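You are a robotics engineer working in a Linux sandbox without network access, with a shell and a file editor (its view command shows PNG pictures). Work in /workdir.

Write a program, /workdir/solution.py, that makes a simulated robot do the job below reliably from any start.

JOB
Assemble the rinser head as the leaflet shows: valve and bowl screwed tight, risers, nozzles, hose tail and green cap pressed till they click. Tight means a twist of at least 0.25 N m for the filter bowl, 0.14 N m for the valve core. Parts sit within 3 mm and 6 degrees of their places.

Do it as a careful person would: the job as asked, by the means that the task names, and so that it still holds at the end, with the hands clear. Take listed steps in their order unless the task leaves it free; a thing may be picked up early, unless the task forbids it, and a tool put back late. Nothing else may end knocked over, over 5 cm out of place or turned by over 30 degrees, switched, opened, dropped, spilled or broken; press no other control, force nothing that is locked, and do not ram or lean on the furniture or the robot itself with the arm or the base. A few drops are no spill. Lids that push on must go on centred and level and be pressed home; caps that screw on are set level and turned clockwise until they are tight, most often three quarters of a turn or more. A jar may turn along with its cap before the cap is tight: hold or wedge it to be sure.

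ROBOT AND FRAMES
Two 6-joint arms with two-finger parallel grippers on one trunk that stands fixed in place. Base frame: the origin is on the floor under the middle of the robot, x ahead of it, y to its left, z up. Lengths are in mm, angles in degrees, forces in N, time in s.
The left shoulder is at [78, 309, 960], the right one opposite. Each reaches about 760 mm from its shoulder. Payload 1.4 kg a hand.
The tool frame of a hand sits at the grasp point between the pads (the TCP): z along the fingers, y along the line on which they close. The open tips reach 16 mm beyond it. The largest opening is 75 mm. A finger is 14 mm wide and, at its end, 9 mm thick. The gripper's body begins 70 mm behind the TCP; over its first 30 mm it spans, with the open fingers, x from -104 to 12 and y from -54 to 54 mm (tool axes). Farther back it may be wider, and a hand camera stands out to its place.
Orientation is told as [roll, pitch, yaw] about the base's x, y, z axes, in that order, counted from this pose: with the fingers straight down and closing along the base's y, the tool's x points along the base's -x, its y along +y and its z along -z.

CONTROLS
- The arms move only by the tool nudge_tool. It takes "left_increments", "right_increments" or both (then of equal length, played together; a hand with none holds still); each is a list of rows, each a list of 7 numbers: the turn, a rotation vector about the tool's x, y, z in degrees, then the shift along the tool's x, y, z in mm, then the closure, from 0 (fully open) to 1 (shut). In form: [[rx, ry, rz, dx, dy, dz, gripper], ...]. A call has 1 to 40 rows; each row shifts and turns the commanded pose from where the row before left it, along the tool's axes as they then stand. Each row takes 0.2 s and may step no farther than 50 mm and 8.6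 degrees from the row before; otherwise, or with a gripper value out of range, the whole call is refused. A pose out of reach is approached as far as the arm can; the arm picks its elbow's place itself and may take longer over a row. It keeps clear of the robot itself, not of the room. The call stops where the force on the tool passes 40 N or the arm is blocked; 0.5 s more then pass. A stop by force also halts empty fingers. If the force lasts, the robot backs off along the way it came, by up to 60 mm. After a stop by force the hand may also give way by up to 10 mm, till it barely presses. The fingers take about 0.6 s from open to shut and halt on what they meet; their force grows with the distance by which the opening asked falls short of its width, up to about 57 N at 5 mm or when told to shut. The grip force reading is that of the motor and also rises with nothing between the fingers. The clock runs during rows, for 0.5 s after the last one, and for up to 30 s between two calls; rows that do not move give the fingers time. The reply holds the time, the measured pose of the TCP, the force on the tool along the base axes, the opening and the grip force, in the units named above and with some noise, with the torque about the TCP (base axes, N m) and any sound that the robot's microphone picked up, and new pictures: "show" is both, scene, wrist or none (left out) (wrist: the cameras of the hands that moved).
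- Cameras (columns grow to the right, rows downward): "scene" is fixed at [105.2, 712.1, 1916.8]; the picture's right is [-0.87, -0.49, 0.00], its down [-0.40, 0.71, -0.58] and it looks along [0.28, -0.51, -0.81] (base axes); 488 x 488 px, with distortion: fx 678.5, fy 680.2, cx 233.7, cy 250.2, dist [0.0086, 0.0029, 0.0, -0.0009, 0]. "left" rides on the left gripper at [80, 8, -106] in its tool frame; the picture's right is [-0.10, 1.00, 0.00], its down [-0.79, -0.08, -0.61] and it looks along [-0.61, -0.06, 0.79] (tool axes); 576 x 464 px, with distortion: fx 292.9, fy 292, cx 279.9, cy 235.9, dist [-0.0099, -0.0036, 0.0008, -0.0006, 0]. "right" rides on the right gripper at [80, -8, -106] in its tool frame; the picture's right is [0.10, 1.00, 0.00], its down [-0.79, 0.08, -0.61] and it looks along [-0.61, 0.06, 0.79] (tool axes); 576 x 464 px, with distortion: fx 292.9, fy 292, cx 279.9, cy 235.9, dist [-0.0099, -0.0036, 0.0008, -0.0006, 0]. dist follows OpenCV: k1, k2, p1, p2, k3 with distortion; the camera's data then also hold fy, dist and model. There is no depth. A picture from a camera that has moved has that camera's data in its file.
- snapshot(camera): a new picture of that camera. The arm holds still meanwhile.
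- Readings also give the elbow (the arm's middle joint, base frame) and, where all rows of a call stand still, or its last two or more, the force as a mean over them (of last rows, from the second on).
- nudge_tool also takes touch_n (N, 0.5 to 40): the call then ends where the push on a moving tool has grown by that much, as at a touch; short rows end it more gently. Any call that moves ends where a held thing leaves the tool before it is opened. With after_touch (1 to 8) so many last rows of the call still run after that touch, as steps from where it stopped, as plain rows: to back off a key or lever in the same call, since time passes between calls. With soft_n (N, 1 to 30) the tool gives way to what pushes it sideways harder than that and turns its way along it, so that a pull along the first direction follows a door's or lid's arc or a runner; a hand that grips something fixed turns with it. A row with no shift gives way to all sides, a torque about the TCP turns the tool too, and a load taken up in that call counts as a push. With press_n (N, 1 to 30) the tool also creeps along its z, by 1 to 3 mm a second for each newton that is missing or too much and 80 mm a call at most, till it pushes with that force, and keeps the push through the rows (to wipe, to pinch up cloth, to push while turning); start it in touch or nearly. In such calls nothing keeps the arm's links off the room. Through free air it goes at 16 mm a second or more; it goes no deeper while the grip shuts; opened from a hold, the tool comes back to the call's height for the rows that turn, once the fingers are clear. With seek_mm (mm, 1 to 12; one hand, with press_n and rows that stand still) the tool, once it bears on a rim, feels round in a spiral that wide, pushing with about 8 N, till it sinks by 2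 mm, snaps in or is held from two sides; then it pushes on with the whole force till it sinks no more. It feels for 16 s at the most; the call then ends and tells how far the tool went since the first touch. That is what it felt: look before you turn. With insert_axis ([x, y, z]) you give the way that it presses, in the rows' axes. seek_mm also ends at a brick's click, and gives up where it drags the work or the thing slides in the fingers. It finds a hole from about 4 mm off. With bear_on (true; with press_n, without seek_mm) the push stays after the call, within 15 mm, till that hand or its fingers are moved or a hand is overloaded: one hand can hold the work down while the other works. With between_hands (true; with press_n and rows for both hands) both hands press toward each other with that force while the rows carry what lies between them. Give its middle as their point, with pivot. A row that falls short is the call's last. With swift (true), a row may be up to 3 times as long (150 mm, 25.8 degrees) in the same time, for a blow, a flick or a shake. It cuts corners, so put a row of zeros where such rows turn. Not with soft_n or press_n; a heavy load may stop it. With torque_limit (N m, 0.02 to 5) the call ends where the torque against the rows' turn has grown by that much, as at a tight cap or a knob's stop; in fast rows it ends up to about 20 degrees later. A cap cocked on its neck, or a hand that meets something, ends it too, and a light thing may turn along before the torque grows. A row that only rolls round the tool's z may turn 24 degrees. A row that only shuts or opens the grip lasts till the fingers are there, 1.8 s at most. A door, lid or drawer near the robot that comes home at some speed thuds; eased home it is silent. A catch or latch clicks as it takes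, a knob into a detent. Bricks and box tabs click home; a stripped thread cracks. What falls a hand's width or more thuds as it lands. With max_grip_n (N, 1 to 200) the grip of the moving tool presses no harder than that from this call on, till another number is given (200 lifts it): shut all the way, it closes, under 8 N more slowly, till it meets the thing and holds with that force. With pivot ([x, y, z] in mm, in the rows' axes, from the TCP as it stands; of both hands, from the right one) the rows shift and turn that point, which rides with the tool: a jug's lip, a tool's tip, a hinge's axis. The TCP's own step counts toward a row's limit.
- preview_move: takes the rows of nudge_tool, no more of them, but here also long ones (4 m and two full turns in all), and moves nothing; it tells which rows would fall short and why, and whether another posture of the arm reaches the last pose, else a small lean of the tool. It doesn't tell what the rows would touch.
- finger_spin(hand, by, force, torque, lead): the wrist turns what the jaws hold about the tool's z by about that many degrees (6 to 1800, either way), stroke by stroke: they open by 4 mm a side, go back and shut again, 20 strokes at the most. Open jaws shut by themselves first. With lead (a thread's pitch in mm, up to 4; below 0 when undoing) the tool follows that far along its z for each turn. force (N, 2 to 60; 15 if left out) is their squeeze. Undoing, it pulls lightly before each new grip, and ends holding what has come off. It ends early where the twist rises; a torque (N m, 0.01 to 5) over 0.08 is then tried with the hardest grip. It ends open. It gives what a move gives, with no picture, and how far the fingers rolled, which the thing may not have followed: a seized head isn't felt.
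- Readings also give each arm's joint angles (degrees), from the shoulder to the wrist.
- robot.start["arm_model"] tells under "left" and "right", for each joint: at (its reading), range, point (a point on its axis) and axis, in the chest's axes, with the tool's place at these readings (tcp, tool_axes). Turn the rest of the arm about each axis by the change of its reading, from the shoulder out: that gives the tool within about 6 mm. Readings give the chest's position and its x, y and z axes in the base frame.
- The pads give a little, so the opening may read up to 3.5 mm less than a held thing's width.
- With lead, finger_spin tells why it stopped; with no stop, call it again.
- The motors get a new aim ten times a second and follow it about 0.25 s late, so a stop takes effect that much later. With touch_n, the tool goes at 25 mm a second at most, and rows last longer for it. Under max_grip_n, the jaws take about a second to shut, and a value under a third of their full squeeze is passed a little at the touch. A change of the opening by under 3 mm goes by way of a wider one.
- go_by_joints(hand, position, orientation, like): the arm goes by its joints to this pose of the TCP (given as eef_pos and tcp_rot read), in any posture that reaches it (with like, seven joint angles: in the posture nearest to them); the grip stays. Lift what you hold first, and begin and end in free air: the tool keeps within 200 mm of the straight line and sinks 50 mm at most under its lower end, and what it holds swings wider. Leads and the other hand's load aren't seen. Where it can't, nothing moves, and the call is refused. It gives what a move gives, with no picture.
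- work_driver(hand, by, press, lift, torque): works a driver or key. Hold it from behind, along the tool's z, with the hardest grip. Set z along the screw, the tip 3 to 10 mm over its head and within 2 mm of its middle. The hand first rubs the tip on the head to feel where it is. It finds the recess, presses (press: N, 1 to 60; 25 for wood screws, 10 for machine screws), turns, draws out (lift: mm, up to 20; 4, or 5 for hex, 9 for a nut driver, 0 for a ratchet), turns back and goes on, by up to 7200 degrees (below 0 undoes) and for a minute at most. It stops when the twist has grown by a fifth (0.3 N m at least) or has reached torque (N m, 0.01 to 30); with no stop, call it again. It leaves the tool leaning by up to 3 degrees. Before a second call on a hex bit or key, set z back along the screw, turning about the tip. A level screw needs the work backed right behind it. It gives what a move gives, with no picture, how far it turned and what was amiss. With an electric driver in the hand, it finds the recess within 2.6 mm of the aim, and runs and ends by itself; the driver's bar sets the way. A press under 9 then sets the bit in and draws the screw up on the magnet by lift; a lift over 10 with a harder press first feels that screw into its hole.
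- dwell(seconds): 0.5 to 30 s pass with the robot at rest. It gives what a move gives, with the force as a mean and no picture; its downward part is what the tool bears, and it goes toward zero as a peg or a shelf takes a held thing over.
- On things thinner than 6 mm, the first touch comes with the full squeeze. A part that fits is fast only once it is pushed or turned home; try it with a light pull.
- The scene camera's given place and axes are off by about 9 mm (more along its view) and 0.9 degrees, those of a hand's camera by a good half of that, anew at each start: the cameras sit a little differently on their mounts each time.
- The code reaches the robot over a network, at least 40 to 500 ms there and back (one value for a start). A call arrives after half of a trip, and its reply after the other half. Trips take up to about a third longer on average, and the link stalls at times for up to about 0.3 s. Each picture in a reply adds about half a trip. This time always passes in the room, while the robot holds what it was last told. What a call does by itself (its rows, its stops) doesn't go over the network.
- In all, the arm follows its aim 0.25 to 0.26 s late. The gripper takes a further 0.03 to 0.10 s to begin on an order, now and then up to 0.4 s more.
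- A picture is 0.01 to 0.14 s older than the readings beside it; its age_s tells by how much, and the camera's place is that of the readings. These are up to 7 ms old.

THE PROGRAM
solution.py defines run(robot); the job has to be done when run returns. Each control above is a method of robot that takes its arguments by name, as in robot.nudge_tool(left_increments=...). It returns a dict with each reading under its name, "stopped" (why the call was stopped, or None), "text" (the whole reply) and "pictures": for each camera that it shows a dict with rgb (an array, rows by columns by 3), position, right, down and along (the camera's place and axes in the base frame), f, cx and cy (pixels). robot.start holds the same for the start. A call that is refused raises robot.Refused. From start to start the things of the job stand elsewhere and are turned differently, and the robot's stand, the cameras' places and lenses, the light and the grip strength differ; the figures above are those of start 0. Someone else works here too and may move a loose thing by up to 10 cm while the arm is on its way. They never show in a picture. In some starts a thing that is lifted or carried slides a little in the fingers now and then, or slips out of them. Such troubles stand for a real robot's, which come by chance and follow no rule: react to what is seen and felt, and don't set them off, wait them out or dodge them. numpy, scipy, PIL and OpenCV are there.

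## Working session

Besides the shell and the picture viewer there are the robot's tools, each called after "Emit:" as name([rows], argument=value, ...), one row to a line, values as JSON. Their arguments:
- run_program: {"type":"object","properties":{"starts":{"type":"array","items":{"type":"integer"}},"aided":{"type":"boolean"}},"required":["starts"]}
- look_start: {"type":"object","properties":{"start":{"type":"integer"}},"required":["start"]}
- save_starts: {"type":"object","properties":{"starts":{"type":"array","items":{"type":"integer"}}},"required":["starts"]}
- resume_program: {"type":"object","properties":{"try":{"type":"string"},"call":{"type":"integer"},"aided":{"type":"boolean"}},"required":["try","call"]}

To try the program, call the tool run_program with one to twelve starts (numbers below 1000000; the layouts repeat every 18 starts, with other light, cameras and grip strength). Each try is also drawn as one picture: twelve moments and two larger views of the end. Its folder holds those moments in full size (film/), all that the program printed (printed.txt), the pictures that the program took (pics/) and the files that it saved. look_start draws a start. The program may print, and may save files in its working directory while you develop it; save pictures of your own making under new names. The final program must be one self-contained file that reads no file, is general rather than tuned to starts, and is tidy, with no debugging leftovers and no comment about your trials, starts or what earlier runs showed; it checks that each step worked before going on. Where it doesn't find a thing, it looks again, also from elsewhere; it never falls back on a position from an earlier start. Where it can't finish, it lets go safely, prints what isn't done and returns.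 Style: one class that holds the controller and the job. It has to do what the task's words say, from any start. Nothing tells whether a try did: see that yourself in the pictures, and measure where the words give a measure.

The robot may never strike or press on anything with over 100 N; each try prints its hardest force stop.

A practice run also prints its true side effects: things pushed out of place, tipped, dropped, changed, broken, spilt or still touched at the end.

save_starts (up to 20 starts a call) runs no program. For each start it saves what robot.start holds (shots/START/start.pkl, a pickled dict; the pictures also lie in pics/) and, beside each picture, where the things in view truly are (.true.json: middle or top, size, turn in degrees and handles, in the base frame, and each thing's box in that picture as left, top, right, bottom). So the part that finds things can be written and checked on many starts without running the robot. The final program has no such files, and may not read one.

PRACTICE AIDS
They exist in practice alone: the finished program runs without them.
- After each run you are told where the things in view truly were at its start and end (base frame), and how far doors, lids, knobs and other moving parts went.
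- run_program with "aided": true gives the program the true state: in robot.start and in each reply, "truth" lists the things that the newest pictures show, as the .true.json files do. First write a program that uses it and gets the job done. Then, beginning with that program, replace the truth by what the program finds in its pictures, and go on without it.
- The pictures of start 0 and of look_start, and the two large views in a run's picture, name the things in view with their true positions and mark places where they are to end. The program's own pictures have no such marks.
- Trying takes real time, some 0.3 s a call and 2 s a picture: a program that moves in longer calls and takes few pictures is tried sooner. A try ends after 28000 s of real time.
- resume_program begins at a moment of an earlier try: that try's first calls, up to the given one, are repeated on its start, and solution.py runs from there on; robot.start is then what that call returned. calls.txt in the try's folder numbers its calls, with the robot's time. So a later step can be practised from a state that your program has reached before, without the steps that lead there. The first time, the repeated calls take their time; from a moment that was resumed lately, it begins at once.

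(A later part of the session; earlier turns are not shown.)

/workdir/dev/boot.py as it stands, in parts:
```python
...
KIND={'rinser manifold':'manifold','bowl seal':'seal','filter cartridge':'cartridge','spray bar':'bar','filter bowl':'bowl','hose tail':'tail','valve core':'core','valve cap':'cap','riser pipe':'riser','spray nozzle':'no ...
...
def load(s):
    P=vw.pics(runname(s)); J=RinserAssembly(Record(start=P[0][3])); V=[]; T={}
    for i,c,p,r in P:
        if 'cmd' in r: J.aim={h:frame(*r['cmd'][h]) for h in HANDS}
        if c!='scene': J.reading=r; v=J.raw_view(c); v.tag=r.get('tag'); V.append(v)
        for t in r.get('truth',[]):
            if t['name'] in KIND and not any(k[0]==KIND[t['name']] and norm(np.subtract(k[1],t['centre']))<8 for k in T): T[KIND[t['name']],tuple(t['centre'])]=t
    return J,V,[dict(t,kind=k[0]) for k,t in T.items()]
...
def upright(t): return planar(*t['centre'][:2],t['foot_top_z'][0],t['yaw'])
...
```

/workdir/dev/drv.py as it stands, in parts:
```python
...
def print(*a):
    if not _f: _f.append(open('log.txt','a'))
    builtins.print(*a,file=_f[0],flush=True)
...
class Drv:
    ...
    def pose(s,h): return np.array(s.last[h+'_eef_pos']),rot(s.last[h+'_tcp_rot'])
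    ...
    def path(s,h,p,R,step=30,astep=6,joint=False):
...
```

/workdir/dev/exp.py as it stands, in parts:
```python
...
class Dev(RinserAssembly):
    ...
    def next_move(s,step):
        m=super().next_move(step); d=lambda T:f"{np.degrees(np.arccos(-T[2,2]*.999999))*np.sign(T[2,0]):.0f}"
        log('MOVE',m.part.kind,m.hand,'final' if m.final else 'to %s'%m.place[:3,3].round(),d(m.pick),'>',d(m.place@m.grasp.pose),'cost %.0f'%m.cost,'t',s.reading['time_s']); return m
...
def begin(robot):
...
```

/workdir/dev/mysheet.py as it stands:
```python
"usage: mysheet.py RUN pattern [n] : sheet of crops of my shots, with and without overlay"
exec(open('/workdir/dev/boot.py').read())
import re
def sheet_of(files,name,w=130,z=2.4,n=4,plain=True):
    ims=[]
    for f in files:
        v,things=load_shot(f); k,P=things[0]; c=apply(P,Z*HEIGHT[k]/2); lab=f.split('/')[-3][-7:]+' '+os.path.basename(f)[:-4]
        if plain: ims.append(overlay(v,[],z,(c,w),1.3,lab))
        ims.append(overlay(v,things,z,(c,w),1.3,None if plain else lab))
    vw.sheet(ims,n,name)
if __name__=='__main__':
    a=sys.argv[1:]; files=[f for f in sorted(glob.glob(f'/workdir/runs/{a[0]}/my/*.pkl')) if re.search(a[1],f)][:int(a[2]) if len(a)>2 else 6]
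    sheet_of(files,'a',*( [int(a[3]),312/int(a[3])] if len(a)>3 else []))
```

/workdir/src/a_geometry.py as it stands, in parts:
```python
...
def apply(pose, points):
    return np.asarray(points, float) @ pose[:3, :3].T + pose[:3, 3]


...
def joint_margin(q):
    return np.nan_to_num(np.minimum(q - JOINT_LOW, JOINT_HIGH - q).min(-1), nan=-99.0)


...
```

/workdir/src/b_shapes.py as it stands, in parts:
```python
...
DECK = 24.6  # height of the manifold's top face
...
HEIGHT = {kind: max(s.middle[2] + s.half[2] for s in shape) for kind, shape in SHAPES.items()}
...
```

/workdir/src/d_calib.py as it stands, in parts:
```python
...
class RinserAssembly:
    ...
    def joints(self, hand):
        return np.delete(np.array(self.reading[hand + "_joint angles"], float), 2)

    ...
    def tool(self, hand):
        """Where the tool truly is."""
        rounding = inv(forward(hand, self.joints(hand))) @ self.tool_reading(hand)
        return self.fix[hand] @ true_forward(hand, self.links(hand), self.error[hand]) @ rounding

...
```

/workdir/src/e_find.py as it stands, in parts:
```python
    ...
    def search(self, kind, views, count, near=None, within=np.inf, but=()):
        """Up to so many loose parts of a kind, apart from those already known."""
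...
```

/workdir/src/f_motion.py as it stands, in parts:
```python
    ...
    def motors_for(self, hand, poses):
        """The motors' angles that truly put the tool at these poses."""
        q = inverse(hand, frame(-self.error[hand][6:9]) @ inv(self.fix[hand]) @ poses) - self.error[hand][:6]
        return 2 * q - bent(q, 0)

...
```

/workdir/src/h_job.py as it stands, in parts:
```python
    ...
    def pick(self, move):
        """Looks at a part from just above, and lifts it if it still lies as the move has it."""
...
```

View /workdir/v/a.png

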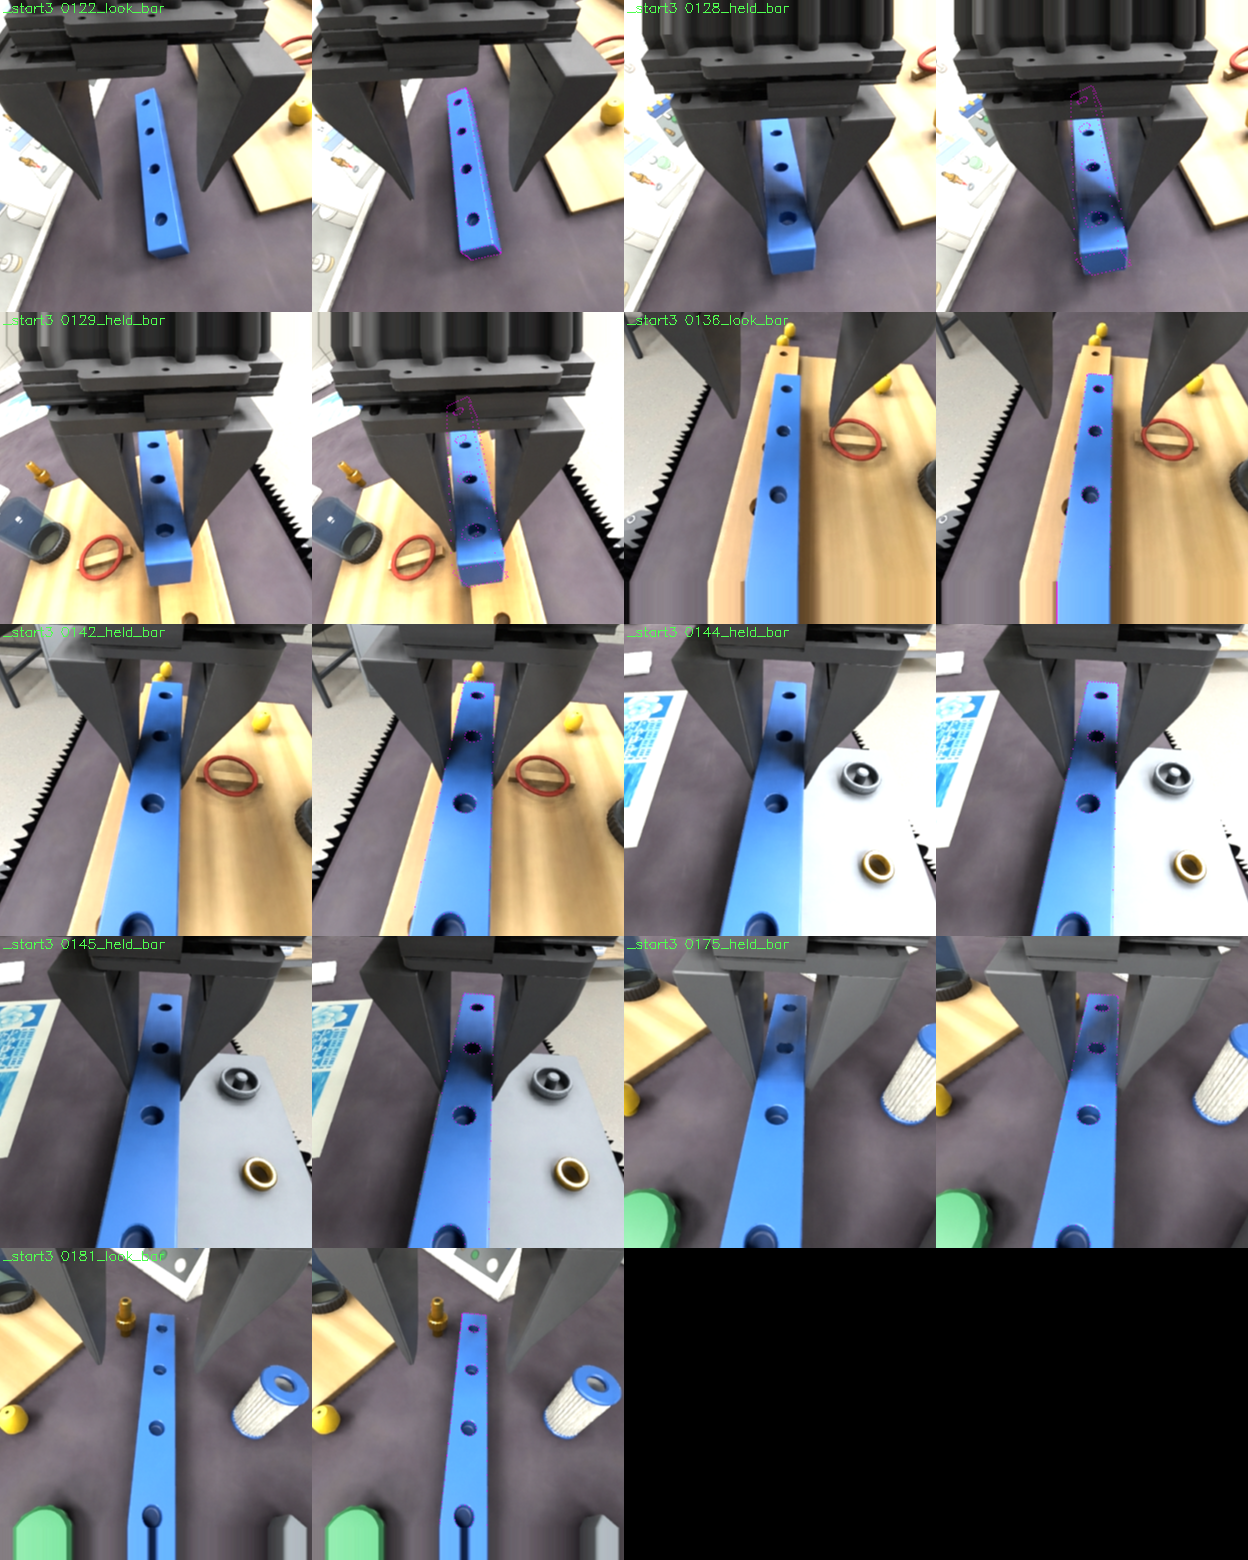

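```bash
cd /workdir; f(){ grep -vE "CHECKPOINT|bearings|## held|^  seat" runs/017_start$1/log.txt | sed 's/ g=[0-9./]* / /; s/  */ /g' | cut -c1-${4:-230} | sed -n "$2,$3p"; }; echo == 8; f 8 1 32; echo == 16; f 16 1 30 150
```

```text
== 8
FOUND 12 []
MOVE riser right final -38 > -38 cost 18 t 82.1
 ## track riser err [-1.5 -1.8 1.7] tilt 0.0/0 yaw -54.0 [-3.2 0.4 2.5] same
SETBACK the fingers met something beside the riser | pick
MOVE riser right final -38 > -38 cost 17 t 94.7
 ## track riser err [-0.8 -0.9 -0.9] tilt 1.6/0 yaw -54.0 [ 0.7 0.9 -2.6] same
 ENTER riser tries 22 r[-1.5 4. 4.2] r[0.5 0.6 5. ] [ 0.5 -0.1 -1.9] [-0.5 -0.2 -1.6]@[1.5 0. ] [ 0.3 0.3 -4.3]@[-1.5 0. ] [-1.4 1.3 -3.9]@[ 0. -1.5] [2.2 0.5 0.5]@[0. 1.5] [ 1.6 0.3 -1.4]@[-3. 0.] [-1.2 0. -0.5]@[3. 0.] end [-2. 
SETBACK the riser does not find its way in | fit enter enter
MOVE riser right final -23 > -23 cost 9 t 219.7
 ## track riser err [ 0.8 -2. -0.2] tilt 0.0/0 yaw -53.0 [-1.2 1.1 -0.2] same
[80] 254.1 enter<enter r9 F=[0.7, -0.6, 0.6] heard: snap
 ENTER riser tries 1 r[-2.2 2.5 4. ] r[0.6 0.2 3.8] [ 0.8 0.6 -4.9] end [ 1.1 0.5 -14.3]
 ## FITTED riser err [-1.1 -1.9 0. ] tilt 0.0/0 yaw -81.0 [-59.9 45.6 -12.6] rise -0.6 clicks 1
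MOVE riser left to [454. 12. 749.] -38 > -38 cost 16 t 260.3
 ## track riser err [2. 0.4 0.7] tilt 0.0/0 yaw -29.0 [-0.2 2. 1.2] same
MOVE riser right final -0 > 0 cost 7 t 292.9
 ## track riser err [ 1.9 -1.5 -0.4] tilt 0.0/0 yaw -46.0 [ 0.6 -2.3 -0.4] same
 ENTER riser tries 4 r[ 1.5 2.9 10.8] r[-0.1 1. 4.4] r[-0.8 0.1 3.9] [ 1.9 -0.6 -0.7] [ 3.7 -0.9 1.2]@[-1.5 0. ] [2.5 0.2 0.2]@[ 1.5 -0.5] [ 1.2 0.3 -2.4]@[0. 1.5] end [ 1.6 1.9 -10.3]
[118] 352.3 push<press r4 F=[0.6, -0.7, 5.7] heard: snap
 press 9 [ 1.3 1.1 -15.1] clicks 2 / 2
 ## FITTED riser err [-0.3 -0.8 0. ] tilt 0.0/0 yaw 173.0 [ 61. 45.9 -12.6] rise -0.1 clicks 2
MOVE bar left to [422. 4. 765.] -12 > -12 cost 19 t 358.8
 ## track bar err [ 3.4 -2.1 -0.1] tilt 0.0/0 yaw 0.0 [ 1.3 -0.3 0.5] same
MOVE bar right final -10 > -10 cost 7 t 393.5
 ## track bar err [ 1.4 -1.2 -0.2] tilt 0.0/0 yaw -90.0 [0.3 1.1 0.5] same
 ENTER bar tries 1 r[-1.5 3. 7.8] r[2.2 0.9 8.8] r[1.2 1. 6.2] r[ 1.3 -0.1 5.8] [ 0.3 1.4 -4. ] end [ -0.5 0.3 -10.5]
 press 9 [ -1.2 0.1 -12. ] clicks 2 / 2
 ## FITTED bar err [-0.7 -1.9 0. ] tilt 0.0/0 yaw -174.0 [ 0.5 45.3 35.4] rise -0.2 clicks 2
MOVE nozzle right final -30 > -30 cost 15 t 449.0
 ## track nozzle err [ 2.2 -0.9 -0.9] tilt 0.0/0 yaw -51.0 [ 0.6 -0.2 -0.5] same
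[171] 485.0 dip<dip r13 F=[1.3, -0.4, 3.7] heard: pop
[173] 488.2 push<press r4 F=[0.4, 0.6, 12.9] heard: pop
== 16
FOUND 13 []
MOVE riser left to [494. 4. 749.] -15 > -15 cost 15 t 81.8
 ## track riser err [-1. -1.2 -0.1] tilt 0.0/0 yaw 134.0 [-0.7 0.2 0.4] same
MOVE riser right final 8 > 8 cost 9 t 113.8
 ## track riser err [-1.2 -1.8 -0.2] tilt 0.0/0 yaw 105.0 [-1.3 -1.6 -0.2] same
[48] 158.0 enter<enter r9 F=[4.5, 0.0, 1.8] heard: snap
 ENTER riser tries 1 r[0.1 1.6 9.3] r[ 2. 0.4 10. ] r[0.3 0.8 5.3] [ 0.7 0.4 -4.4] end [ 1. -0.3 -14.4]
 ## FITTED riser err [-0.8 -1. 0. ] tilt 0.0/0 yaw 55.0 [-60.3 45.9 -12.6] rise 0.0 clicks 1
MOVE riser left to [494. 4. 749.] -15 > -15 cost 15 t 164.3
 ## track riser err [-0.5 -1.8 -0.1] tilt 0.0/0 yaw 127.0 [ 0.5 -0.2 0.6] same
MOVE riser right final -15 > -15 cost 8 t 197.8
 ## track riser err [-1. -1. -0.3] tilt 0.0/0 yaw 98.0 [-1.2 0.3 -0.3] same
[82] 242.2 enter<enter r9 F=[0.2, 1.0, 3.5] heard: snap
 ENTER riser tries 1 r[-1.4 0.3 3.9] r[ 1.2 -0.3 7.1] r[-0.8 0.2 1.6] [ 0.6 0.9 -5.3] end [ 0.8 -0.4 -13.9]
 ## FITTED riser err [-0.9 -0.7 0. ] tilt 0.0/0 yaw 39.0 [ 59.9 46.3 -12.6] rise -0.1 clicks 2
MOVE bar left to [566. -12. 749.] -40 > -40 cost 28 t 248.3
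 ## track bar err [-0.7 -0.6 0. ] tilt 0.0/0 yaw -94.0 [-0.8 0.5 1.4] same
SETBACK the fingers met something beside the bar | pick
MOVE bar left to [566. -12. 749.] -40 > -40 cost 29 t 264.2
 ## track bar err [-0.6 -0.7 -0.1] tilt 0.0/0 yaw -94.0 [ 0.1 -0.1 -0.1] same
SETBACK the left hand met something | pick approach learn
MOVE bar left to [566. -12. 749.] -31 > -31 cost 29 t 273.2
 ## track bar err [-2.6 0.3 -0.1] tilt 0.0/0 yaw -93.0 [0. 0. 0.] LOST
 ## GAP bar err [-2.6 0.3 -0.1] tilt 0.0/0 yaw -93.0 
 ## GAP cap err [-0.9 -0.7 0.8] tilt 0.0/0 yaw -65.0 
 ## GAP nozzle err [-0.6 -0.8 -0.7] tilt 0.0/0 yaw 92.0 
 ## GAP tail err [-0.5 -0.3 -0. ] tilt 0.0/0 yaw 115.0 
LOOKFOR bar [584.44 92.28 761.89]
 ## found bar err [-0.4 -0.9 -0.9] tilt 0.0/0 yaw -93.0 
LOOKFOR cap [670.13 27.32 750.78]
```

```bash
cd /workdir; for s in 0 3 4 8 13 16; do echo "== $s"; awk '/^MOVE/{m=$2" "$3" "$(NF-4)} /ENTER/{e=$0; sub(/.* end /,"",e); printf "%s tries %s end %s; ", m,$4,e} /SETBACK/{printf "<%s %s %s %s %s> ",$3,$4,$5,$6,$7} /heard: .*pop/{printf "POP(%s) ",$3} /thud/{printf "THUD "} /^POKE/{printf "poke-%s ",$2}' runs/017_start$s/log.txt | sed 's/  */ /g' | cut -c1-1100; echo; done
```

```text
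== 0
riser right 0 tries 1 end [ 0.9 0.2 -14.3]; riser right 0 tries 1 end [ 1.4 0.2 -14.5]; POP(enter<enter) bar right 0 tries 1 end [ -1.4 1.5 -11.5]; nozzle right 0 tries 1 end [-0.6 0.4 -8.3]; POP(push<press) nozzle right 0 tries 1 end [-0.9 -0.1 -7.4]; POP(push<press) poke-nozzle POP(push<press) poke-riser poke-riser POP(push<press) nozzle right -15 tries 1 end [-1.7 -2.7 -7.8]; poke-nozzle POP(push<press) nozzle right 0 tries 1 end [-1.6 -1.2 -4.9]; <nozzle did not stay in> <nozzle is nowhere to be> <nozzle is nowhere to be> <nozzle is nowhere to be> <nozzle is nowhere to be> <nozzle is nowhere to be> <nozzle is nowhere to be> <nozzle is nowhere to be> <nozzle is nowhere to be> <nozzle is nowhere to be> <nozzle is nowhere to be> <nozzle is nowhere to be> <nozzle is nowhere to be> <nozzle is nowhere to be> <nozzle is nowhere to be> 

== 3
riser right -38 tries 22 end [ 1.8 5.4 29.3]; <riser does not find its> riser right 0 tries 1 end [ 1. 0.8 -15. ]; POP(draw_back<release) poke-riser riser right 0 tries 1 end [ 1.6 -0.3 -14.3]; bar right -10 tries 22 end [ 3.3 -2.7 28.7]; <bar does not find its> <right hand met something |> <right hand met something |> <right hand met something |> <right hand met something |> <right hand met something |> <right hand met something |> <right hand met something |> 

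== 4
riser right 0 tries 1 end [ -0.7 1.4 -14.3]; riser right 0 tries 1 end [ -0.6 -1.6 -13.4]; bar right -10 tries 1 end [ -0.4 1. -10.9]; POP(push<press) nozzle right 0 tries 1 end [-1.6 0.6 -5.3]; poke-nozzle POP(slide<poke) poke-riser poke-riser POP(push<press) nozzle right 0 tries 1 end [-0.3 -1. -5.9]; poke-nozzle poke-riser nozzle right 0 tries 3 end [-1.8 -0.5 -8.1]; 

== 8
<fingers met something beside the> riser right -38 tries 22 end [-2. -0.3 28.2]; <riser does not find its> riser right -23 tries 1 end [ 1.1 0.5 -14.3]; riser right 0 tries 4 end [ 1.6 1.9 -10.3]; bar right -10 tries 1 end [ -0.5 0.3 -10.5]; POP(dip<dip) POP(push<press) nozzle right -30 tries 1 end [ 5.5 4.3 -8. ]; <nozzle did not stay in> <nozzle is nowhere to be> 

== 13
riser right -15 tries 1 end [ 1.4 0.7 -15.5]; riser right -38 tries 1 end [ 1.9 1. -12.5]; POP(dip<dip) POP(enter<enter) bar left -30 tries 1 end [ 1.2 -0.3 -12.2]; poke-riser POP(push<press) nozzle left 8 tries 2 end [-8.6 2.8 -7. ]; <nozzle did not stay in> <nozzle is nowhere to be> nozzle left 8 tries 0 end [ 3.3 -1. 15. ]; <left hand met something |> nozzle right -8 tries 0 end [ 60.6 86.4 -50.4]; <nozzle sits awry in the> nozzle right -8 tries 8 end [-20.9 -3. 2. ]; POP(push<press) THUD POP(draw_back<release) <nozzle did not stay in> nozzle left -23 tries 1 end [-37.6 14.5 -30.9]; THUD POP(draw_back<release) <nozzle did not stay in> <nozzle is nowhere to be> nozzle left 8 tries 1 end None; <nozzle slipped out of the> nozzle left 8 tries 1 end [-23.4 0.3 -8.3]; THUD <nozzle did not stay in> <nozzle is nowhere to be> <nozzle is nowhere to be> <nozzle is nowhere to be> <nozzle is nowhere to be> 

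== 16
riser right 8 tries 1 end [ 1. -0.3 -14.4]; riser right -15 tries 1 end [ 0.8 -0.4 -13.9]; <fingers met something beside the> <left hand met something |> bar right -30 tries 1 end [ 1.1 -1.4 -11.9]; POP(push<press) POP(push<press) poke-riser poke-riser POP(push<press) nozzle right 0 tries 1 end [ 0.2 -1. -9. ]; poke-nozzle POP(push<press) nozzle right -23 tries 1 end [-3. -3.2 -8. ]; <nozzle did not stay in> nozzle right 0 tries 13 end [ -0.9 -24. -9.4]; THUD <nozzle did not stay in> <fingers missed the nozzle |> <fingers met something beside the> nozzle right 0 tries 13 end [-34.5 -19.8 27.1]; <manifold is not where it> <grasp reaches the nozzle |> <grasp reaches the nozzle |> <grasp reaches the nozzle |> <grasp reaches the nozzle |> 
```

```bash
cd /workdir; g(){ awk "/^MOVE nozzle.* final/{n++} n==$2" runs/017_start$1/log.txt | grep -vE "CHECKPOINT|track" | sed 's/ g=[0-9./]* / /; s/  */ /g' | cut -c1-200 | sed -n "3,$3p"; }; echo == 8; g 8 1 16; echo == 13; g 13 1 15; echo == 16;  g 16 2 14; python - <<'E'
exec(open('/workdir/dev/mysheet.py').read().split("if __name__")[0])
fs=[]
for s,k in ((8,0),(13,0),(16,1)):
    F=sorted(glob.glob(f'/workdir/runs/017_start{s}/my/*.pkl')); i=[j for j,f in enumerate(F) if 'fitted_nozzle' in f][k]; fs+=F[i-1:i+1]
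sheet_of(fs,'a',170,312/170)
E
```

```text
== 8
 ## held nozzle err [ 2.3 -0.5 0.2] tilt 1.3/0 yaw -51.0 d [-0.3 -0.1 -0.2 -0.7] q 0.57 s 1.30
 ## held nozzle err [-0.1 -1. -0.9] tilt 0.5/1 yaw -60.0 [-70.4 50. 81.9] d [0. 0.1 0.1 0.2] q 0.61 s 1.33
 bearings True [-0.4 -1. 1.3]
 seat [1.5 0.4 0.9]
 ## held nozzle err [-0.3 -2.3 0.4] tilt 0.5/1 yaw -61.0 [-69.3 50.8 68.9] d [ 0. 0.1 -0. -0. ] q 0.67 s 1.42
 bearings True [ 0.3 0.7 -0.4]
 seat [1.7 0.3 0.5]
[171] 485.0 dip<dip r13 F=[1.3, -0.4, 3.7] heard: pop
[173] 488.2 push<press r4 F=[0.4, 0.6, 12.9] heard: pop
 press 14 [ 5.5 4.3 -8. ] clicks 0 / 3
 ENTER nozzle tries 1 r[0.2 5.4 7.1] r[-0.8 0.5 3.9] [ 3.1 1.1 -2. ] end [ 5.5 4.3 -8. ]
[177] 495.1 push<press r4 F=[1.2, 0.3, 5.8] stopped in row 4 (right hand): the arm was blocked (hand on something outside); the commanded pose is now the measured one
 press 19 [ 9.9 0.8 -9. ] clicks 0 / 3
 bearings True [-0.6 -0.7 0.3]
== 13
 ## held nozzle err [ 0.1 -0.6 -1.2] tilt 0.2/1 yaw 90.0 d [ 1.3 -0.2 0.7 -0.2] q 0.72 s 1.43
 ## held nozzle err [-1. -3.6 0.3] tilt 1.0/2 yaw 40.0 [-74.7 48.6 78.9] d [-0.1 -0. 0.3 1.1] q 0.68 s 1.24
 bearings True [ 0.5 4.9 -2. ]
 seat [ 1. 1.1 -0.2]
 ## held nozzle err [2.9 1.9 3.4] tilt 19.5/1 yaw 40.0 [-72.1 41. 71.9] d [ 9.1 0.1 -5.1 -19.7] q 0.48 s 1.03
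 bearings True [-0.2 0.2 0.1]
 seat [ 1.1 1. -0.3]
[103] 302.6 push<press l4 F=[-1.4, 0.1, 7.3] heard: pop, pop
 press 14 [-7. 4.9 -2.7] clicks 0 / 3
[108] 312.9 push<press l4 F=[-0.7, -0.4, 11.3] heard: snap
 press 14 [-8.6 2.8 -7. ] clicks 1 / 3
 ENTER nozzle tries 2 r[-0.9 2.6 8.9] r[0. 0.3 5. ] [1.4 0.3 4.2] [-0.1 1.3 0.4]@[1. 0.5] end [-8.6 2.8 -7. ]
 press 19 [-13.7 0.3 -9.2] clicks 1 / 3
== 16
 ## held nozzle err [ 0.4 -1. -0.3] tilt 1.3/0 yaw 92.0 d [-0.3 0.1 0.2 -0.9] q 0.74 s 1.53
 ## held nozzle err [-2.3 -1. -1.2] tilt 0.6/1 yaw 163.0 [76.9 47.5 85.9] d [ 0.1 -0. 0.2 -0.1] q 0.78 s 1.56
 bearings True [1.7 0.9 1.3]
 seat [-0.5 0.8 -0.2]
 ## held nozzle err [-0.3 -1.3 0.8] tilt 0.5/1 yaw 163.0 [78.9 46.6 69.9] d [ 0. -0. -0. 0.] q 0.76 s 1.53
 bearings True [ 0.3 1.7 -0.2]
 seat [-0.5 0.9 -0.1]
[208] 554.5 push<press r4 F=[-0.5, 0.1, 5.9] heard: pop
 press 14 [-3. -3.2 -8. ] clicks 2 / 4
 ENTER nozzle tries 1 r[ 0.6 -0.8 10. ] r[ 0.2 -0.1 7. ] [ 0.1 -0.5 -1.6] end [-3. -3.2 -8. ]
[212] 560.7 push<press r4 F=[1.1, -0.1, 12.6] heard: snap
 press 19 [-5.1 -6.1 -8.8] clicks 3 / 4
```

View /workdir/v/a.png

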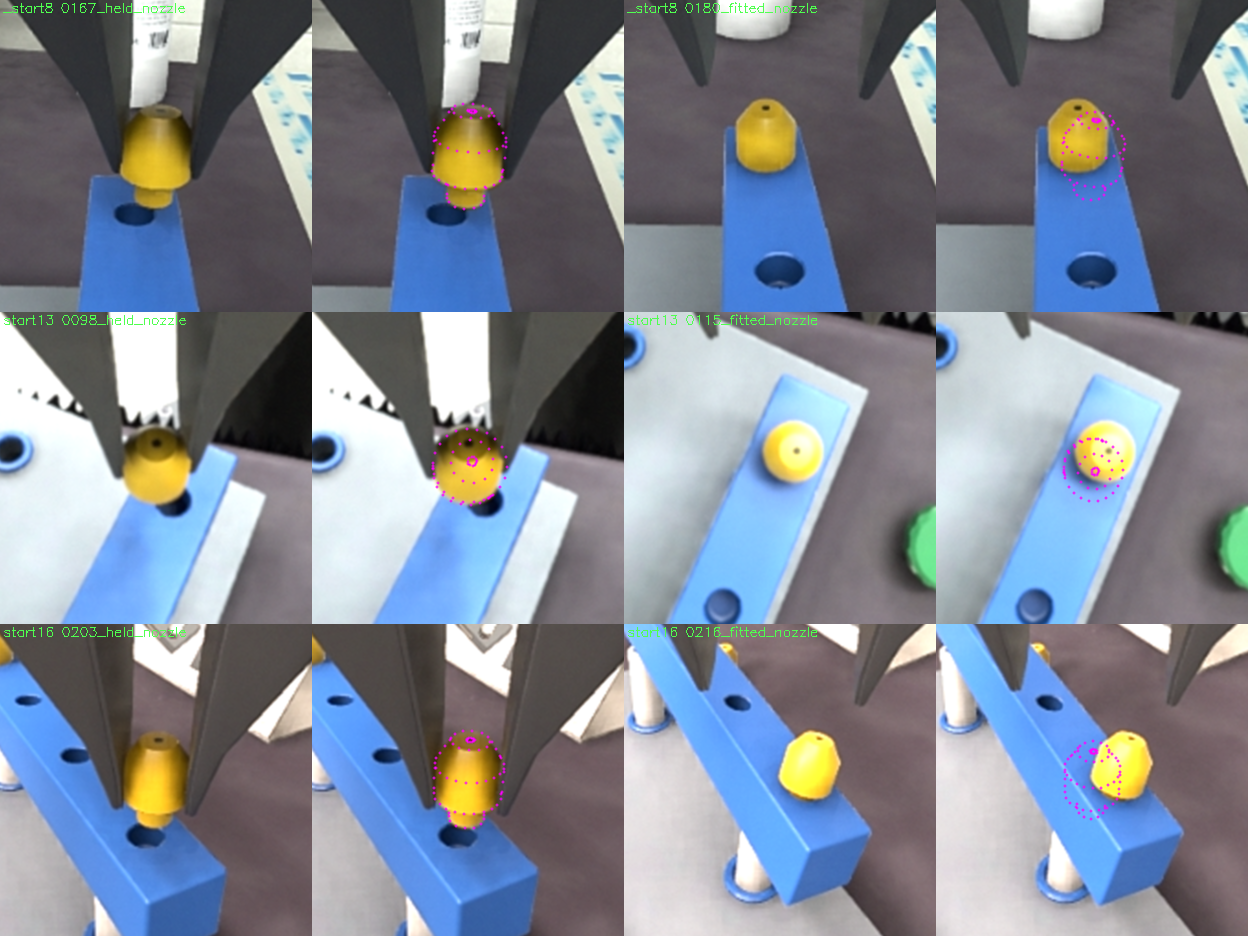

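```bash
cd /workdir; cat > dev/tower.py <<'E'
"usage: tower.py RUN [regex]: true poses of the fitted parts in the manifold's frame at each saved shot"
exec(open('/workdir/dev/boot.py').read())
import re
def rel(truth,kinds):
    M=[t for t in truth if t['name']=='rinser manifold']
    if not M: return None
    P=inv(upright(M[0])); out=[]
    for t in truth:
        k=KIND.get(t['name'])
        if k in kinds:
            c=apply(P,np.array(t['centre']))-Z*(DECK+HEIGHT[k]/2)
            if abs(c[0])<125 and abs(c[1])<80: out.append(f"{k[:3]}({c[0]:.1f},{c[1]:.1f},{c[2]:.1f})t{t['tilt']:.0f}")
    return ' '.join(sorted(out))
for f in sorted(glob.glob(f'/workdir/runs/{sys.argv[1]}/my/*.pkl')):
    if re.search(sys.argv[2] if len(sys.argv)>2 else 'fitted',f):
        print(os.path.basename(f)[:-4],rel(pickle.load(open(f,'rb'))[-1],sys.argv[3].split(',') if len(sys.argv)>3 else('riser','bar','nozzle')))
E
for s in 0 4 8 13 16; do echo == $s; python dev/tower.py 017_start$s 'fitted_(bar|noz)' | head -5 | cut -c1-230; done; grep -n "BAR_HOLES\|\"riser\"\|\"bar\"\|\"nozzle\"" -A2 src/b_shapes.py | head -40
```

```text
== 0
0106_fitted_bar bar(-0.1,46.2,35.4)t0 ris(-60.6,46.2,-12.6)t0 ris(60.3,46.3,-12.6)t0
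0126_fitted_nozzle bar(-0.1,46.2,35.4)t0 noz(-74.8,46.3,53.9)t1 ris(-60.6,46.2,-12.6)t0 ris(60.3,46.3,-12.6)t0
0150_fitted_nozzle bar(-0.1,46.2,35.4)t0 noz(-74.8,46.3,53.9)t0 noz(75.3,46.8,53.9)t0 ris(-60.6,46.2,-12.6)t0 ris(60.3,46.3,-12.6)t0
0203_fitted_nozzle bar(0.7,46.9,35.4)t0 noz(-25.0,46.7,53.9)t0 noz(-74.8,46.3,53.9)t0 noz(75.3,46.8,53.9)t0 ris(-59.8,46.8,-12.6)t0 ris(60.3,46.3,-12.6)t0
0249_fitted_nozzle bar(-0.1,46.2,35.4)t0 noz(-25.0,46.7,53.9)t0 noz(-75.5,45.6,53.9)t0 noz(27.2,49.0,57.9)t16 noz(75.3,46.8,53.9)t0 ris(-59.9,45.4,-12.6)t0 ris(60.3,46.3,-12.6)t0
== 4
0107_fitted_bar bar(0.4,46.0,35.4)t0 ris(-60.7,46.9,-12.6)t0 ris(59.4,46.1,-12.6)t0
0132_fitted_nozzle bar(-0.6,46.0,35.4)t0 noz(-75.7,46.4,57.9)t1 ris(-60.7,46.9,-12.6)t0 ris(59.4,46.1,-12.6)t0
0200_fitted_nozzle bar(0.4,47.0,35.4)t0 noz(-73.7,46.5,54.9)t6 noz(75.4,46.7,52.9)t0 ris(-60.7,46.9,-12.6)t0 ris(59.4,46.1,-12.6)t0
0334_fitted_nozzle bar(-0.6,46.0,35.4)t0 noz(-25.6,46.1,54.9)t1 noz(-74.7,46.4,54.9)t5 noz(74.5,45.6,53.9)t0 ris(-60.7,46.9,-12.6)t0 ris(59.4,46.1,-12.6)t0
== 8
0157_fitted_bar bar(0.5,45.3,35.4)t0 ris(-59.9,45.6,-12.6)t0 ris(61.0,45.9,-12.6)t0
0180_fitted_nozzle bar(-4.9,41.9,42.4)t7 noz(-79.6,41.0,54.9)t7 ris(-61.0,44.8,-11.6)t6 ris(61.0,45.9,-11.6)t1
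== 13
0078_fitted_bar bar(0.2,45.9,35.4)t0 ris(-59.8,45.4,-12.6)t0 ris(60.5,45.4,-12.6)t0
0115_fitted_nozzle bar(-4.9,45.9,42.4)t5 noz(-81.3,46.3,53.9)t4 ris(-61.9,46.0,-11.6)t5 ris(60.5,45.4,-11.6)t0
0230_fitted_nozzle noz(-57.0,47.0,59.9)t21 ris(-57.2,48.0,-10.6)t9 ris(60.5,45.4,-11.6)t0
0255_fitted_nozzle noz(-59.7,50.5,60.9)t25 ris(-57.2,48.0,-10.6)t8 ris(60.5,45.4,-11.6)t0
0319_fitted_nozzle noz(-44.5,45.3,62.9)t36 ris(-57.2,48.0,-11.6)t6 ris(60.5,45.4,-11.6)t0
== 16
0142_fitted_bar bar(0.9,45.2,35.4)t0 ris(59.9,46.3,-12.6)t0
0185_fitted_nozzle bar(0.8,46.2,35.4)t0 noz(-74.4,45.9,53.9)t2 ris(59.9,46.3,-12.6)t0
0216_fitted_nozzle bar(3.3,53.4,41.4)t12 noz(-69.4,60.3,64.9)t13 noz(78.3,55.6,54.9)t18 ris(-60.3,45.9,-12.6)t0 ris(60.8,48.4,-11.6)t5
0304_fitted_nozzle bar(-0.5,21.0,22.4)t14 noz(-71.5,-9.0,21.9)t13 noz(62.9,46.5,57.9)t13 ris(-60.3,45.9,-12.6)t0 ris(58.0,45.2,-11.6)t7
28:BAR_HOLES = (-75.0, -25.0, 25.0, 75.0)
29-
30-SHAPES = {
--
39:    "bar": [block("blue", (195.4, 25.4, 25.4), (0, 0, 0.3)), *(drum("navy", 26, 26, 5.35, 0, (x, 0)) for x in BAR_HOLES)],
40:    "riser": [drum("white", 0, 60, 8, 4.7)],
41:    "nozzle": [drum("yellow", 0, 8.2, 4.85), drum("yellow", 8.2, 18, 9.1), drum("yellow", 18, 25, (9.1, 5)),
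42-               drum("black", 25, 25, 1.05)],
43-    "seal": [hoop("red", 21.7, 2.1)],
--
52:PARTS = {"bar": 1, "seal": 1, "cap": 1, "nozzle": 4, "cartridge": 1, "riser": 2, "bowl": 1, "tail": 1, "core": 1}
53:KEY_COLOUR = {"bar": "blue", "seal": "red", "cap": "green", "nozzle": "yellow", "cartridge": "white", "riser": "white",
54-              "bowl": "glass", "tail": "brass", "core": "steel"}
55:TILTS = {"bar": (0,), "seal": (0,), "cap": (0, 49, 180), "nozzle": (0, 90, 122, 180), "cartridge": (0, 90),
56:         "riser": (0, 90), "bowl": (0, 90, 180), "tail": (0, 90), "core": (0, 71, 90, 126)}  # how each can rest
57:BOTH_WAYS_UP = ("riser", "cartridge", "seal")
58-SHINY = ("core", "tail", "bowl")  # these take on the colours round them, so their edges count for more
59-LEAST_SCORE = {"core": 0.45, "bowl": 0.55, "tail": 0.7}  # these show their colour less plainly than the others
```

```bash
cd /workdir
grep CHECKPOINT runs/017_start{0,4,8,13,16}/log.txt | sed 's/runs.017_//; s/.log.txt:CHECKPOINT//' | tr '\n' ';'; echo
cat > dev/exp_now.py <<'E'
def experiment(robot):
    J=begin(robot); robot.verbose=1
    m=J.next_move(LEAFLET[2]); q=J.motors_for(m.hand,m.pick); log('q',q,'margin',joint_margin(q),m.pick[:3],m.grasp.pose[:3,3])
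    L=J.learn
    def learn(*a,**k):
        log('miss',a[2]-apply(J.tool(a[0]),a[1]),'q',J.joints(a[0]),'post',J.posture[a[0]],'bias',J.bias[a[0]],'T',J.reading[a[0]+'_wrist_torque'],'elbow',J.reading[a[0]+'_elbow']); return L(*a,**k)
    J.learn=learn
    try: J.pick(m)
    except Setback as e: log(e,J.tool(m.hand)[:3,3],J.joints(m.hand),J.posture[m.hand])
    r=robot.nudge_tool(left_increments=[[0]*6+[1-J.gap['left']/75]],show='both')
E
sed -n 1,60p src/d_calib.py | grep -n "" | cut -c1-150 | head -62; grep -n "^JOINT\|^USUAL\|^STIFF\|^BACKL\|^SAG\|^BENCH" src/*.py
```

```text
start0 survey call 18;start0 step 0 call 37;start0 step 1 call 71;start0 step 2 call 107;start0 step 3 call 127;start0 step 4 call 179;start0 step 5 call 212;start4 survey call 18;start4 step 0 call 38;start4 step 1 call 71;start4 step 2 call 108;start4 step 3 call 161;start4 step 4 call 220;start8 survey call 18;start8 step 0 call 84;start8 step 1 call 122;start8 step 2 call 158;start13 survey call 18;start13 step 0 call 37;start13 step 1 call 56;start13 step 2 call 88;start16 survey call 18;start16 step 0 call 52;start16 step 1 call 86;start16 step 2 call 161;start16 step 3 call 194;
1:# ---------------------------------------------------------------- the controller and the job
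2:
3:SIGHT_DOUBT = np.diag([0.15] * 3 + [0.003] * 3)
4:
5:
6:class RinserAssembly:
7:    """Finds the parts with the hand cameras and builds the rinser head from them."""
8:
9:    def __init__(self, robot):
10:        self.robot, self.reading = robot, robot.start
11:        self.aim = {hand: self.tool_reading(hand) for hand in HANDS}
12:        self.gap = dict.fromkeys(HANDS, FULL_GAP)
13:        self.posture = {hand: self.joints(hand) for hand in HANDS}  # where the joints are meant to be
14:        self.sense = {hand: np.zeros(6) for hand in HANDS}  # the way that each joint last moved
15:        self.anchor = dict(self.posture)  # and where that took it
16:        self.bias = dict.fromkeys(HANDS, USUAL_BIAS)  # what the joints miss their aim by, hereabouts
17:        self.fix = dict.fromkeys(HANDS, np.eye(4))  # what the calibration is off by, hereabouts
18:        self.clicks = 0  # those heard to take, less those heard to let go
19:        self.held = dict.fromkeys(HANDS)
20:        self.error = {hand: np.zeros(15) for hand in HANDS}  # joint offsets, base shift, camera seat
21:        self.error_doubt, self.mount_seen, self.mount_told, self.cloth = {}, {}, {}, {}
22:        self.sightings, self.landmarks, self.parts = [], {}, []
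23:        self.inland = None  # a map of how far each spot lies inside the table's edge
24:
25:    # ------------------------------------------------------------ calibration
26:
27:    def tool_reading(self, hand):
28:        axes = Rotation.from_euler("xyz", self.reading[hand + "_tcp_rot"], degrees=True).as_matrix()
29:        return frame(self.reading[hand + "_eef_pos"], axes @ FINGERS_DOWN)
30:
31:    def joints(self, hand):
32:        return np.delete(np.array(self.reading[hand + "_joint angles"], float), 2)
33:
34:    def links(self, hand):
35:        return bent(self.joints(hand), inverse(hand, self.aim[hand]) - self.joints(hand))
36:
37:    def tool(self, hand):
38:        """Where the tool truly is."""
39:        rounding = inv(forward(hand, self.joints(hand))) @ self.tool_reading(hand)
40:        return self.fix[hand] @ true_forward(hand, self.links(hand), self.error[hand]) @ rounding
41:
42:    def mount(self, hand):
43:        return self.mount_told[hand] @ twist(self.error[hand][9:])
44:
45:    def raw_view(self, hand):
46:        picture = self.reading["pictures"][hand]
47:        left, _, right = np.linalg.svd(np.array([picture["right"], picture["down"], picture["along"]], float).T)
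48:        told = frame(picture["position"], left @ right)
49:        return Record(hand=hand, rgb=np.ascontiguousarray(picture["rgb"]), dist=picture["dist"], q=self.links(hand),
50:                      focal=np.array([picture["f"], picture["fy"]]), centre=np.array([picture["cx"], picture["cy"]]),
51:                      gap=self.reading[hand + "_finger_gap"], on_tool=inv(self.tool_reading(hand)) @ told,
52:                      on_arm=inv(forward(hand, self.joints(hand))) @ told)
53:
54:    def eye_of(self, view, change=np.zeros(15)):
55:        error = self.error[view.hand] + change
56:        return self.fix[view.hand] @ true_forward(view.hand, view.q, error) @ view.on_arm @ twist(error[9:])
57:
58:    def eye_doubt(self, view):
59:        """Covariances of the camera's pose: from the arm's unknown error, and from the play of its joints."""
60:        back = inv(self.eye_of(view))
src/a_geometry.py:74:JOINT_LOW = np.array([-148.0, -88, 30, -88, 2, -118])
src/a_geometry.py:75:JOINT_HIGH = np.array([173.0, 118, 175, 88, 178, 118])
src/a_geometry.py:76:JOINT_LAG = np.array([0.25, 0.75, 0.55, 0.37, 0.43, 0.4])  # how far friction keeps a joint from its aim
src/a_geometry.py:77:BACKLASH = np.array([0.16, 0.06, 0.02, 0.01, 0.03, 0.05])
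src/a_geometry.py:78:USUAL_BIAS = np.array([0, -0.2, 0, 0, 0, 0])
src/a_geometry.py:79:STIFFNESS = np.array([80, 80, 80, 10, 10, 10]) * 1000 * np.radians(1) ** 2  # N mm of work per square degree
src/a_geometry.py:80:JOINT_PLAY = np.array([0.1, 0.1, 0.05, 0.1, 0.18, 0.1])  # what is left unknown of a joint's angle
src/b_shapes.py:4:BENCH = np.array([[300.0, -480.0], [700.0, 520.0]])  # the stretch that the arms work on, as far as it is table
src/c_grasps.py:121:STIFF_FITS = ("nozzle", "cap")  # these have to be pushed from their mouths on
```

Emit:
resume_program(try="017_start16", call=86, aided=true)

```text
start 16: the program ran to its end; ended at 261 s after 7 calls; force stops 0; side effects: none; picture: runs/018_start16/film.png
truly, at the start (base frame, mm): rinser manifold middle [516.0, -320.0, 760.0], turned -94.0 degrees; bowl seal middle [513.0, 56.0, 759.0], turned -94.0 degrees; filter cartridge middle [524.0, -134.0, 770.0], turned 49.0 degrees; spray bar middle [585.0, 93.0, 762.0], turned -94.0 degrees; filter bowl middle [683.0, 124.0, 772.0], turned 87.0 degrees; hose tail middle [530.0, 183.0, 772.0], turned 115.0 degrees; valve core middle [621.0, -134.0, 760.0], turned -12.0 degrees; valve cap middle [671.0, 28.0, 750.0], turned -65.0 degrees; riser pipe middle [435.0, 281.0, 770.0], turned 134.0 degrees; riser pipe middle [504.0, 293.0, 770.0], turned 127.0 degrees; spray nozzle middle [572.0, -75.0, 762.0], turned 92.0 degrees; spray nozzle middle [481.0, -53.0, 762.0], turned 134.0 degrees; spray nozzle middle [491.0, 253.0, 753.0], turned 132.0 degrees; spray nozzle middle [645.0, -214.0, 753.0], turned -92.0 degrees; rinser parts board middle [513.0, 56.0, 753.0], turned -94.0 degrees
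truly, at the end (base frame, mm): rinser manifold middle [516.0, -320.0, 760.0], turned -94.0 degrees; bowl seal middle [513.0, 56.0, 759.0], turned -94.0 degrees; filter cartridge middle [524.0, -134.0, 770.0], turned 49.0 degrees; spray bar middle [585.0, 93.0, 762.0], turned -94.0 degrees; filter bowl middle [683.0, 124.0, 772.0], turned 87.0 degrees; hose tail middle [530.0, 183.0, 772.0], turned 115.0 degrees; valve core middle [621.0, -134.0, 760.0], turned -12.0 degrees; valve cap middle [671.0, 28.0, 750.0], turned -65.0 degrees; riser pipe middle [566.0, -263.0, 782.0], turned 55.0 degrees; riser pipe middle [558.0, -383.0, 782.0], turned 22.0 degrees; spray nozzle middle [572.0, -75.0, 762.0], turned 92.0 degrees; spray nozzle middle [481.0, -53.0, 762.0], turned 134.0 degrees; spray nozzle middle [491.0, 253.0, 753.0], turned 132.0 degrees; spray nozzle middle [645.0, -214.0, 753.0], turned -92.0 degrees; rinser parts board middle [513.0, 56.0, 753.0], turned -94.0 degrees; leaflet middle [845.0, -67.0, 873.0], turned -91.0 degrees
```

```bash
cd /workdir; cut -c1-330 runs/018_start16/log.txt; ls runs/018_start16/pics | tail -4; python - <<'E'
import cv2,glob,numpy as np
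F=sorted(glob.glob('/workdir/runs/018_start16/pics/*.png'))
s=cv2.imread([f for f in F if 'scene' in f][-1]); l=cv2.imread([f for f in F if 'left' in f][-1])
cv2.imwrite('/workdir/v/a.png',np.hstack([cv2.resize(s,(700,700),interpolation=cv2.INTER_CUBIC),cv2.resize(l[::-1,::-1],(869,700))]))
E
```

```text
RESTORED /workdir/cache/ck/017_start16_86_5781.npy 5.6683330883073575
MOVE bar left to [566. -12. 749.] -40 > -40 cost 28 t 242.8
q [ 14.37  74.04  36.56  57.61  50.73 -77.98] margin 6.560442293127252 [[  0.05   1.    -0.04 585.44]
 [  0.76  -0.06  -0.64  96.98]
 [ -0.64   0.    -0.77 768.75]] [-5.14  0.   21.13]
[87] 247.7 travel<travel r12  F=[1.2, 0.0, 0.4] g=35.9/0.0 
[88] 252.2 travel<pick l18  F=[1.7, -0.1, 0.7] g=55.4/0.1 
  bearings True [-4.5 -0.7  0.7]
  ## track bar err [-0.7 -0.7 -0. ] tilt 0.0/0 yaw -94.0  [-0.8  0.4  1.4] same
[89] 255.4 slide<approach l5  F=[-4.4, 0.5, 1.2] g=45.8/0.1 
miss [ 1.75  2.58 -1.44] q [ 14.5  73.5  30.4  64.1  50.5 -77.9] post [ 14.15  73.82  30.05  64.    50.66 -77.81] bias [ 0.  -0.2  0.   0.   0.   0. ] T [0.02, -0.04, 0.0] elbow [321.2, 231.7, 1034.2]
[90] 257.1 slide<approach l4  F=[3.4, -0.6, -0.8] g=45.8/0.0 
miss [ 5.83 -0.68 12.33] q [ 14.5  75.2  33.8  60.4  51.6 -77.7] post [ 14.15  74.44  32.9   60.53  50.66 -77.81] bias [-0.   -0.2   0.05 -0.21  0.85 -0.  ] T [-0.02, 0.02, -0.01] elbow [324.4, 231.9, 1027.5]
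[91] 258.5 slide<approach l3  F=[2.4, -0.6, -0.1] g=45.8/0.0 
miss [-0.52  0.62  0.68] q [ 14.5  75.1  33.4  59.2  51.8 -77.6] post [ 14.15  74.9   33.79  59.18  50.66 -77.81] bias [-0.01 -0.21 -2.08  0.91  1.06  0.  ] T [-0.04, 0.01, -0.02] elbow [326.5, 231.2, 1028.0]
[92] 259.7 slide<pick l2  F=[-2.4, 0.4, -0.4] g=45.8/0.0 
the fingers met something beside the bar [587.15  97.29 777.52] [ 14.5  74.8  33.   59.4  52.1 -77.6] [ 14.15  75.16  34.17  58.53  50.66 -77.81]
[93] 260.7 experiment<_run_code l1  F=[-3.1, 0.3, 0.0] g=45.8/0.1 
cpu 3 rss 173
122_left.json
122_left.png
122_scene.json
122_scene.png
```

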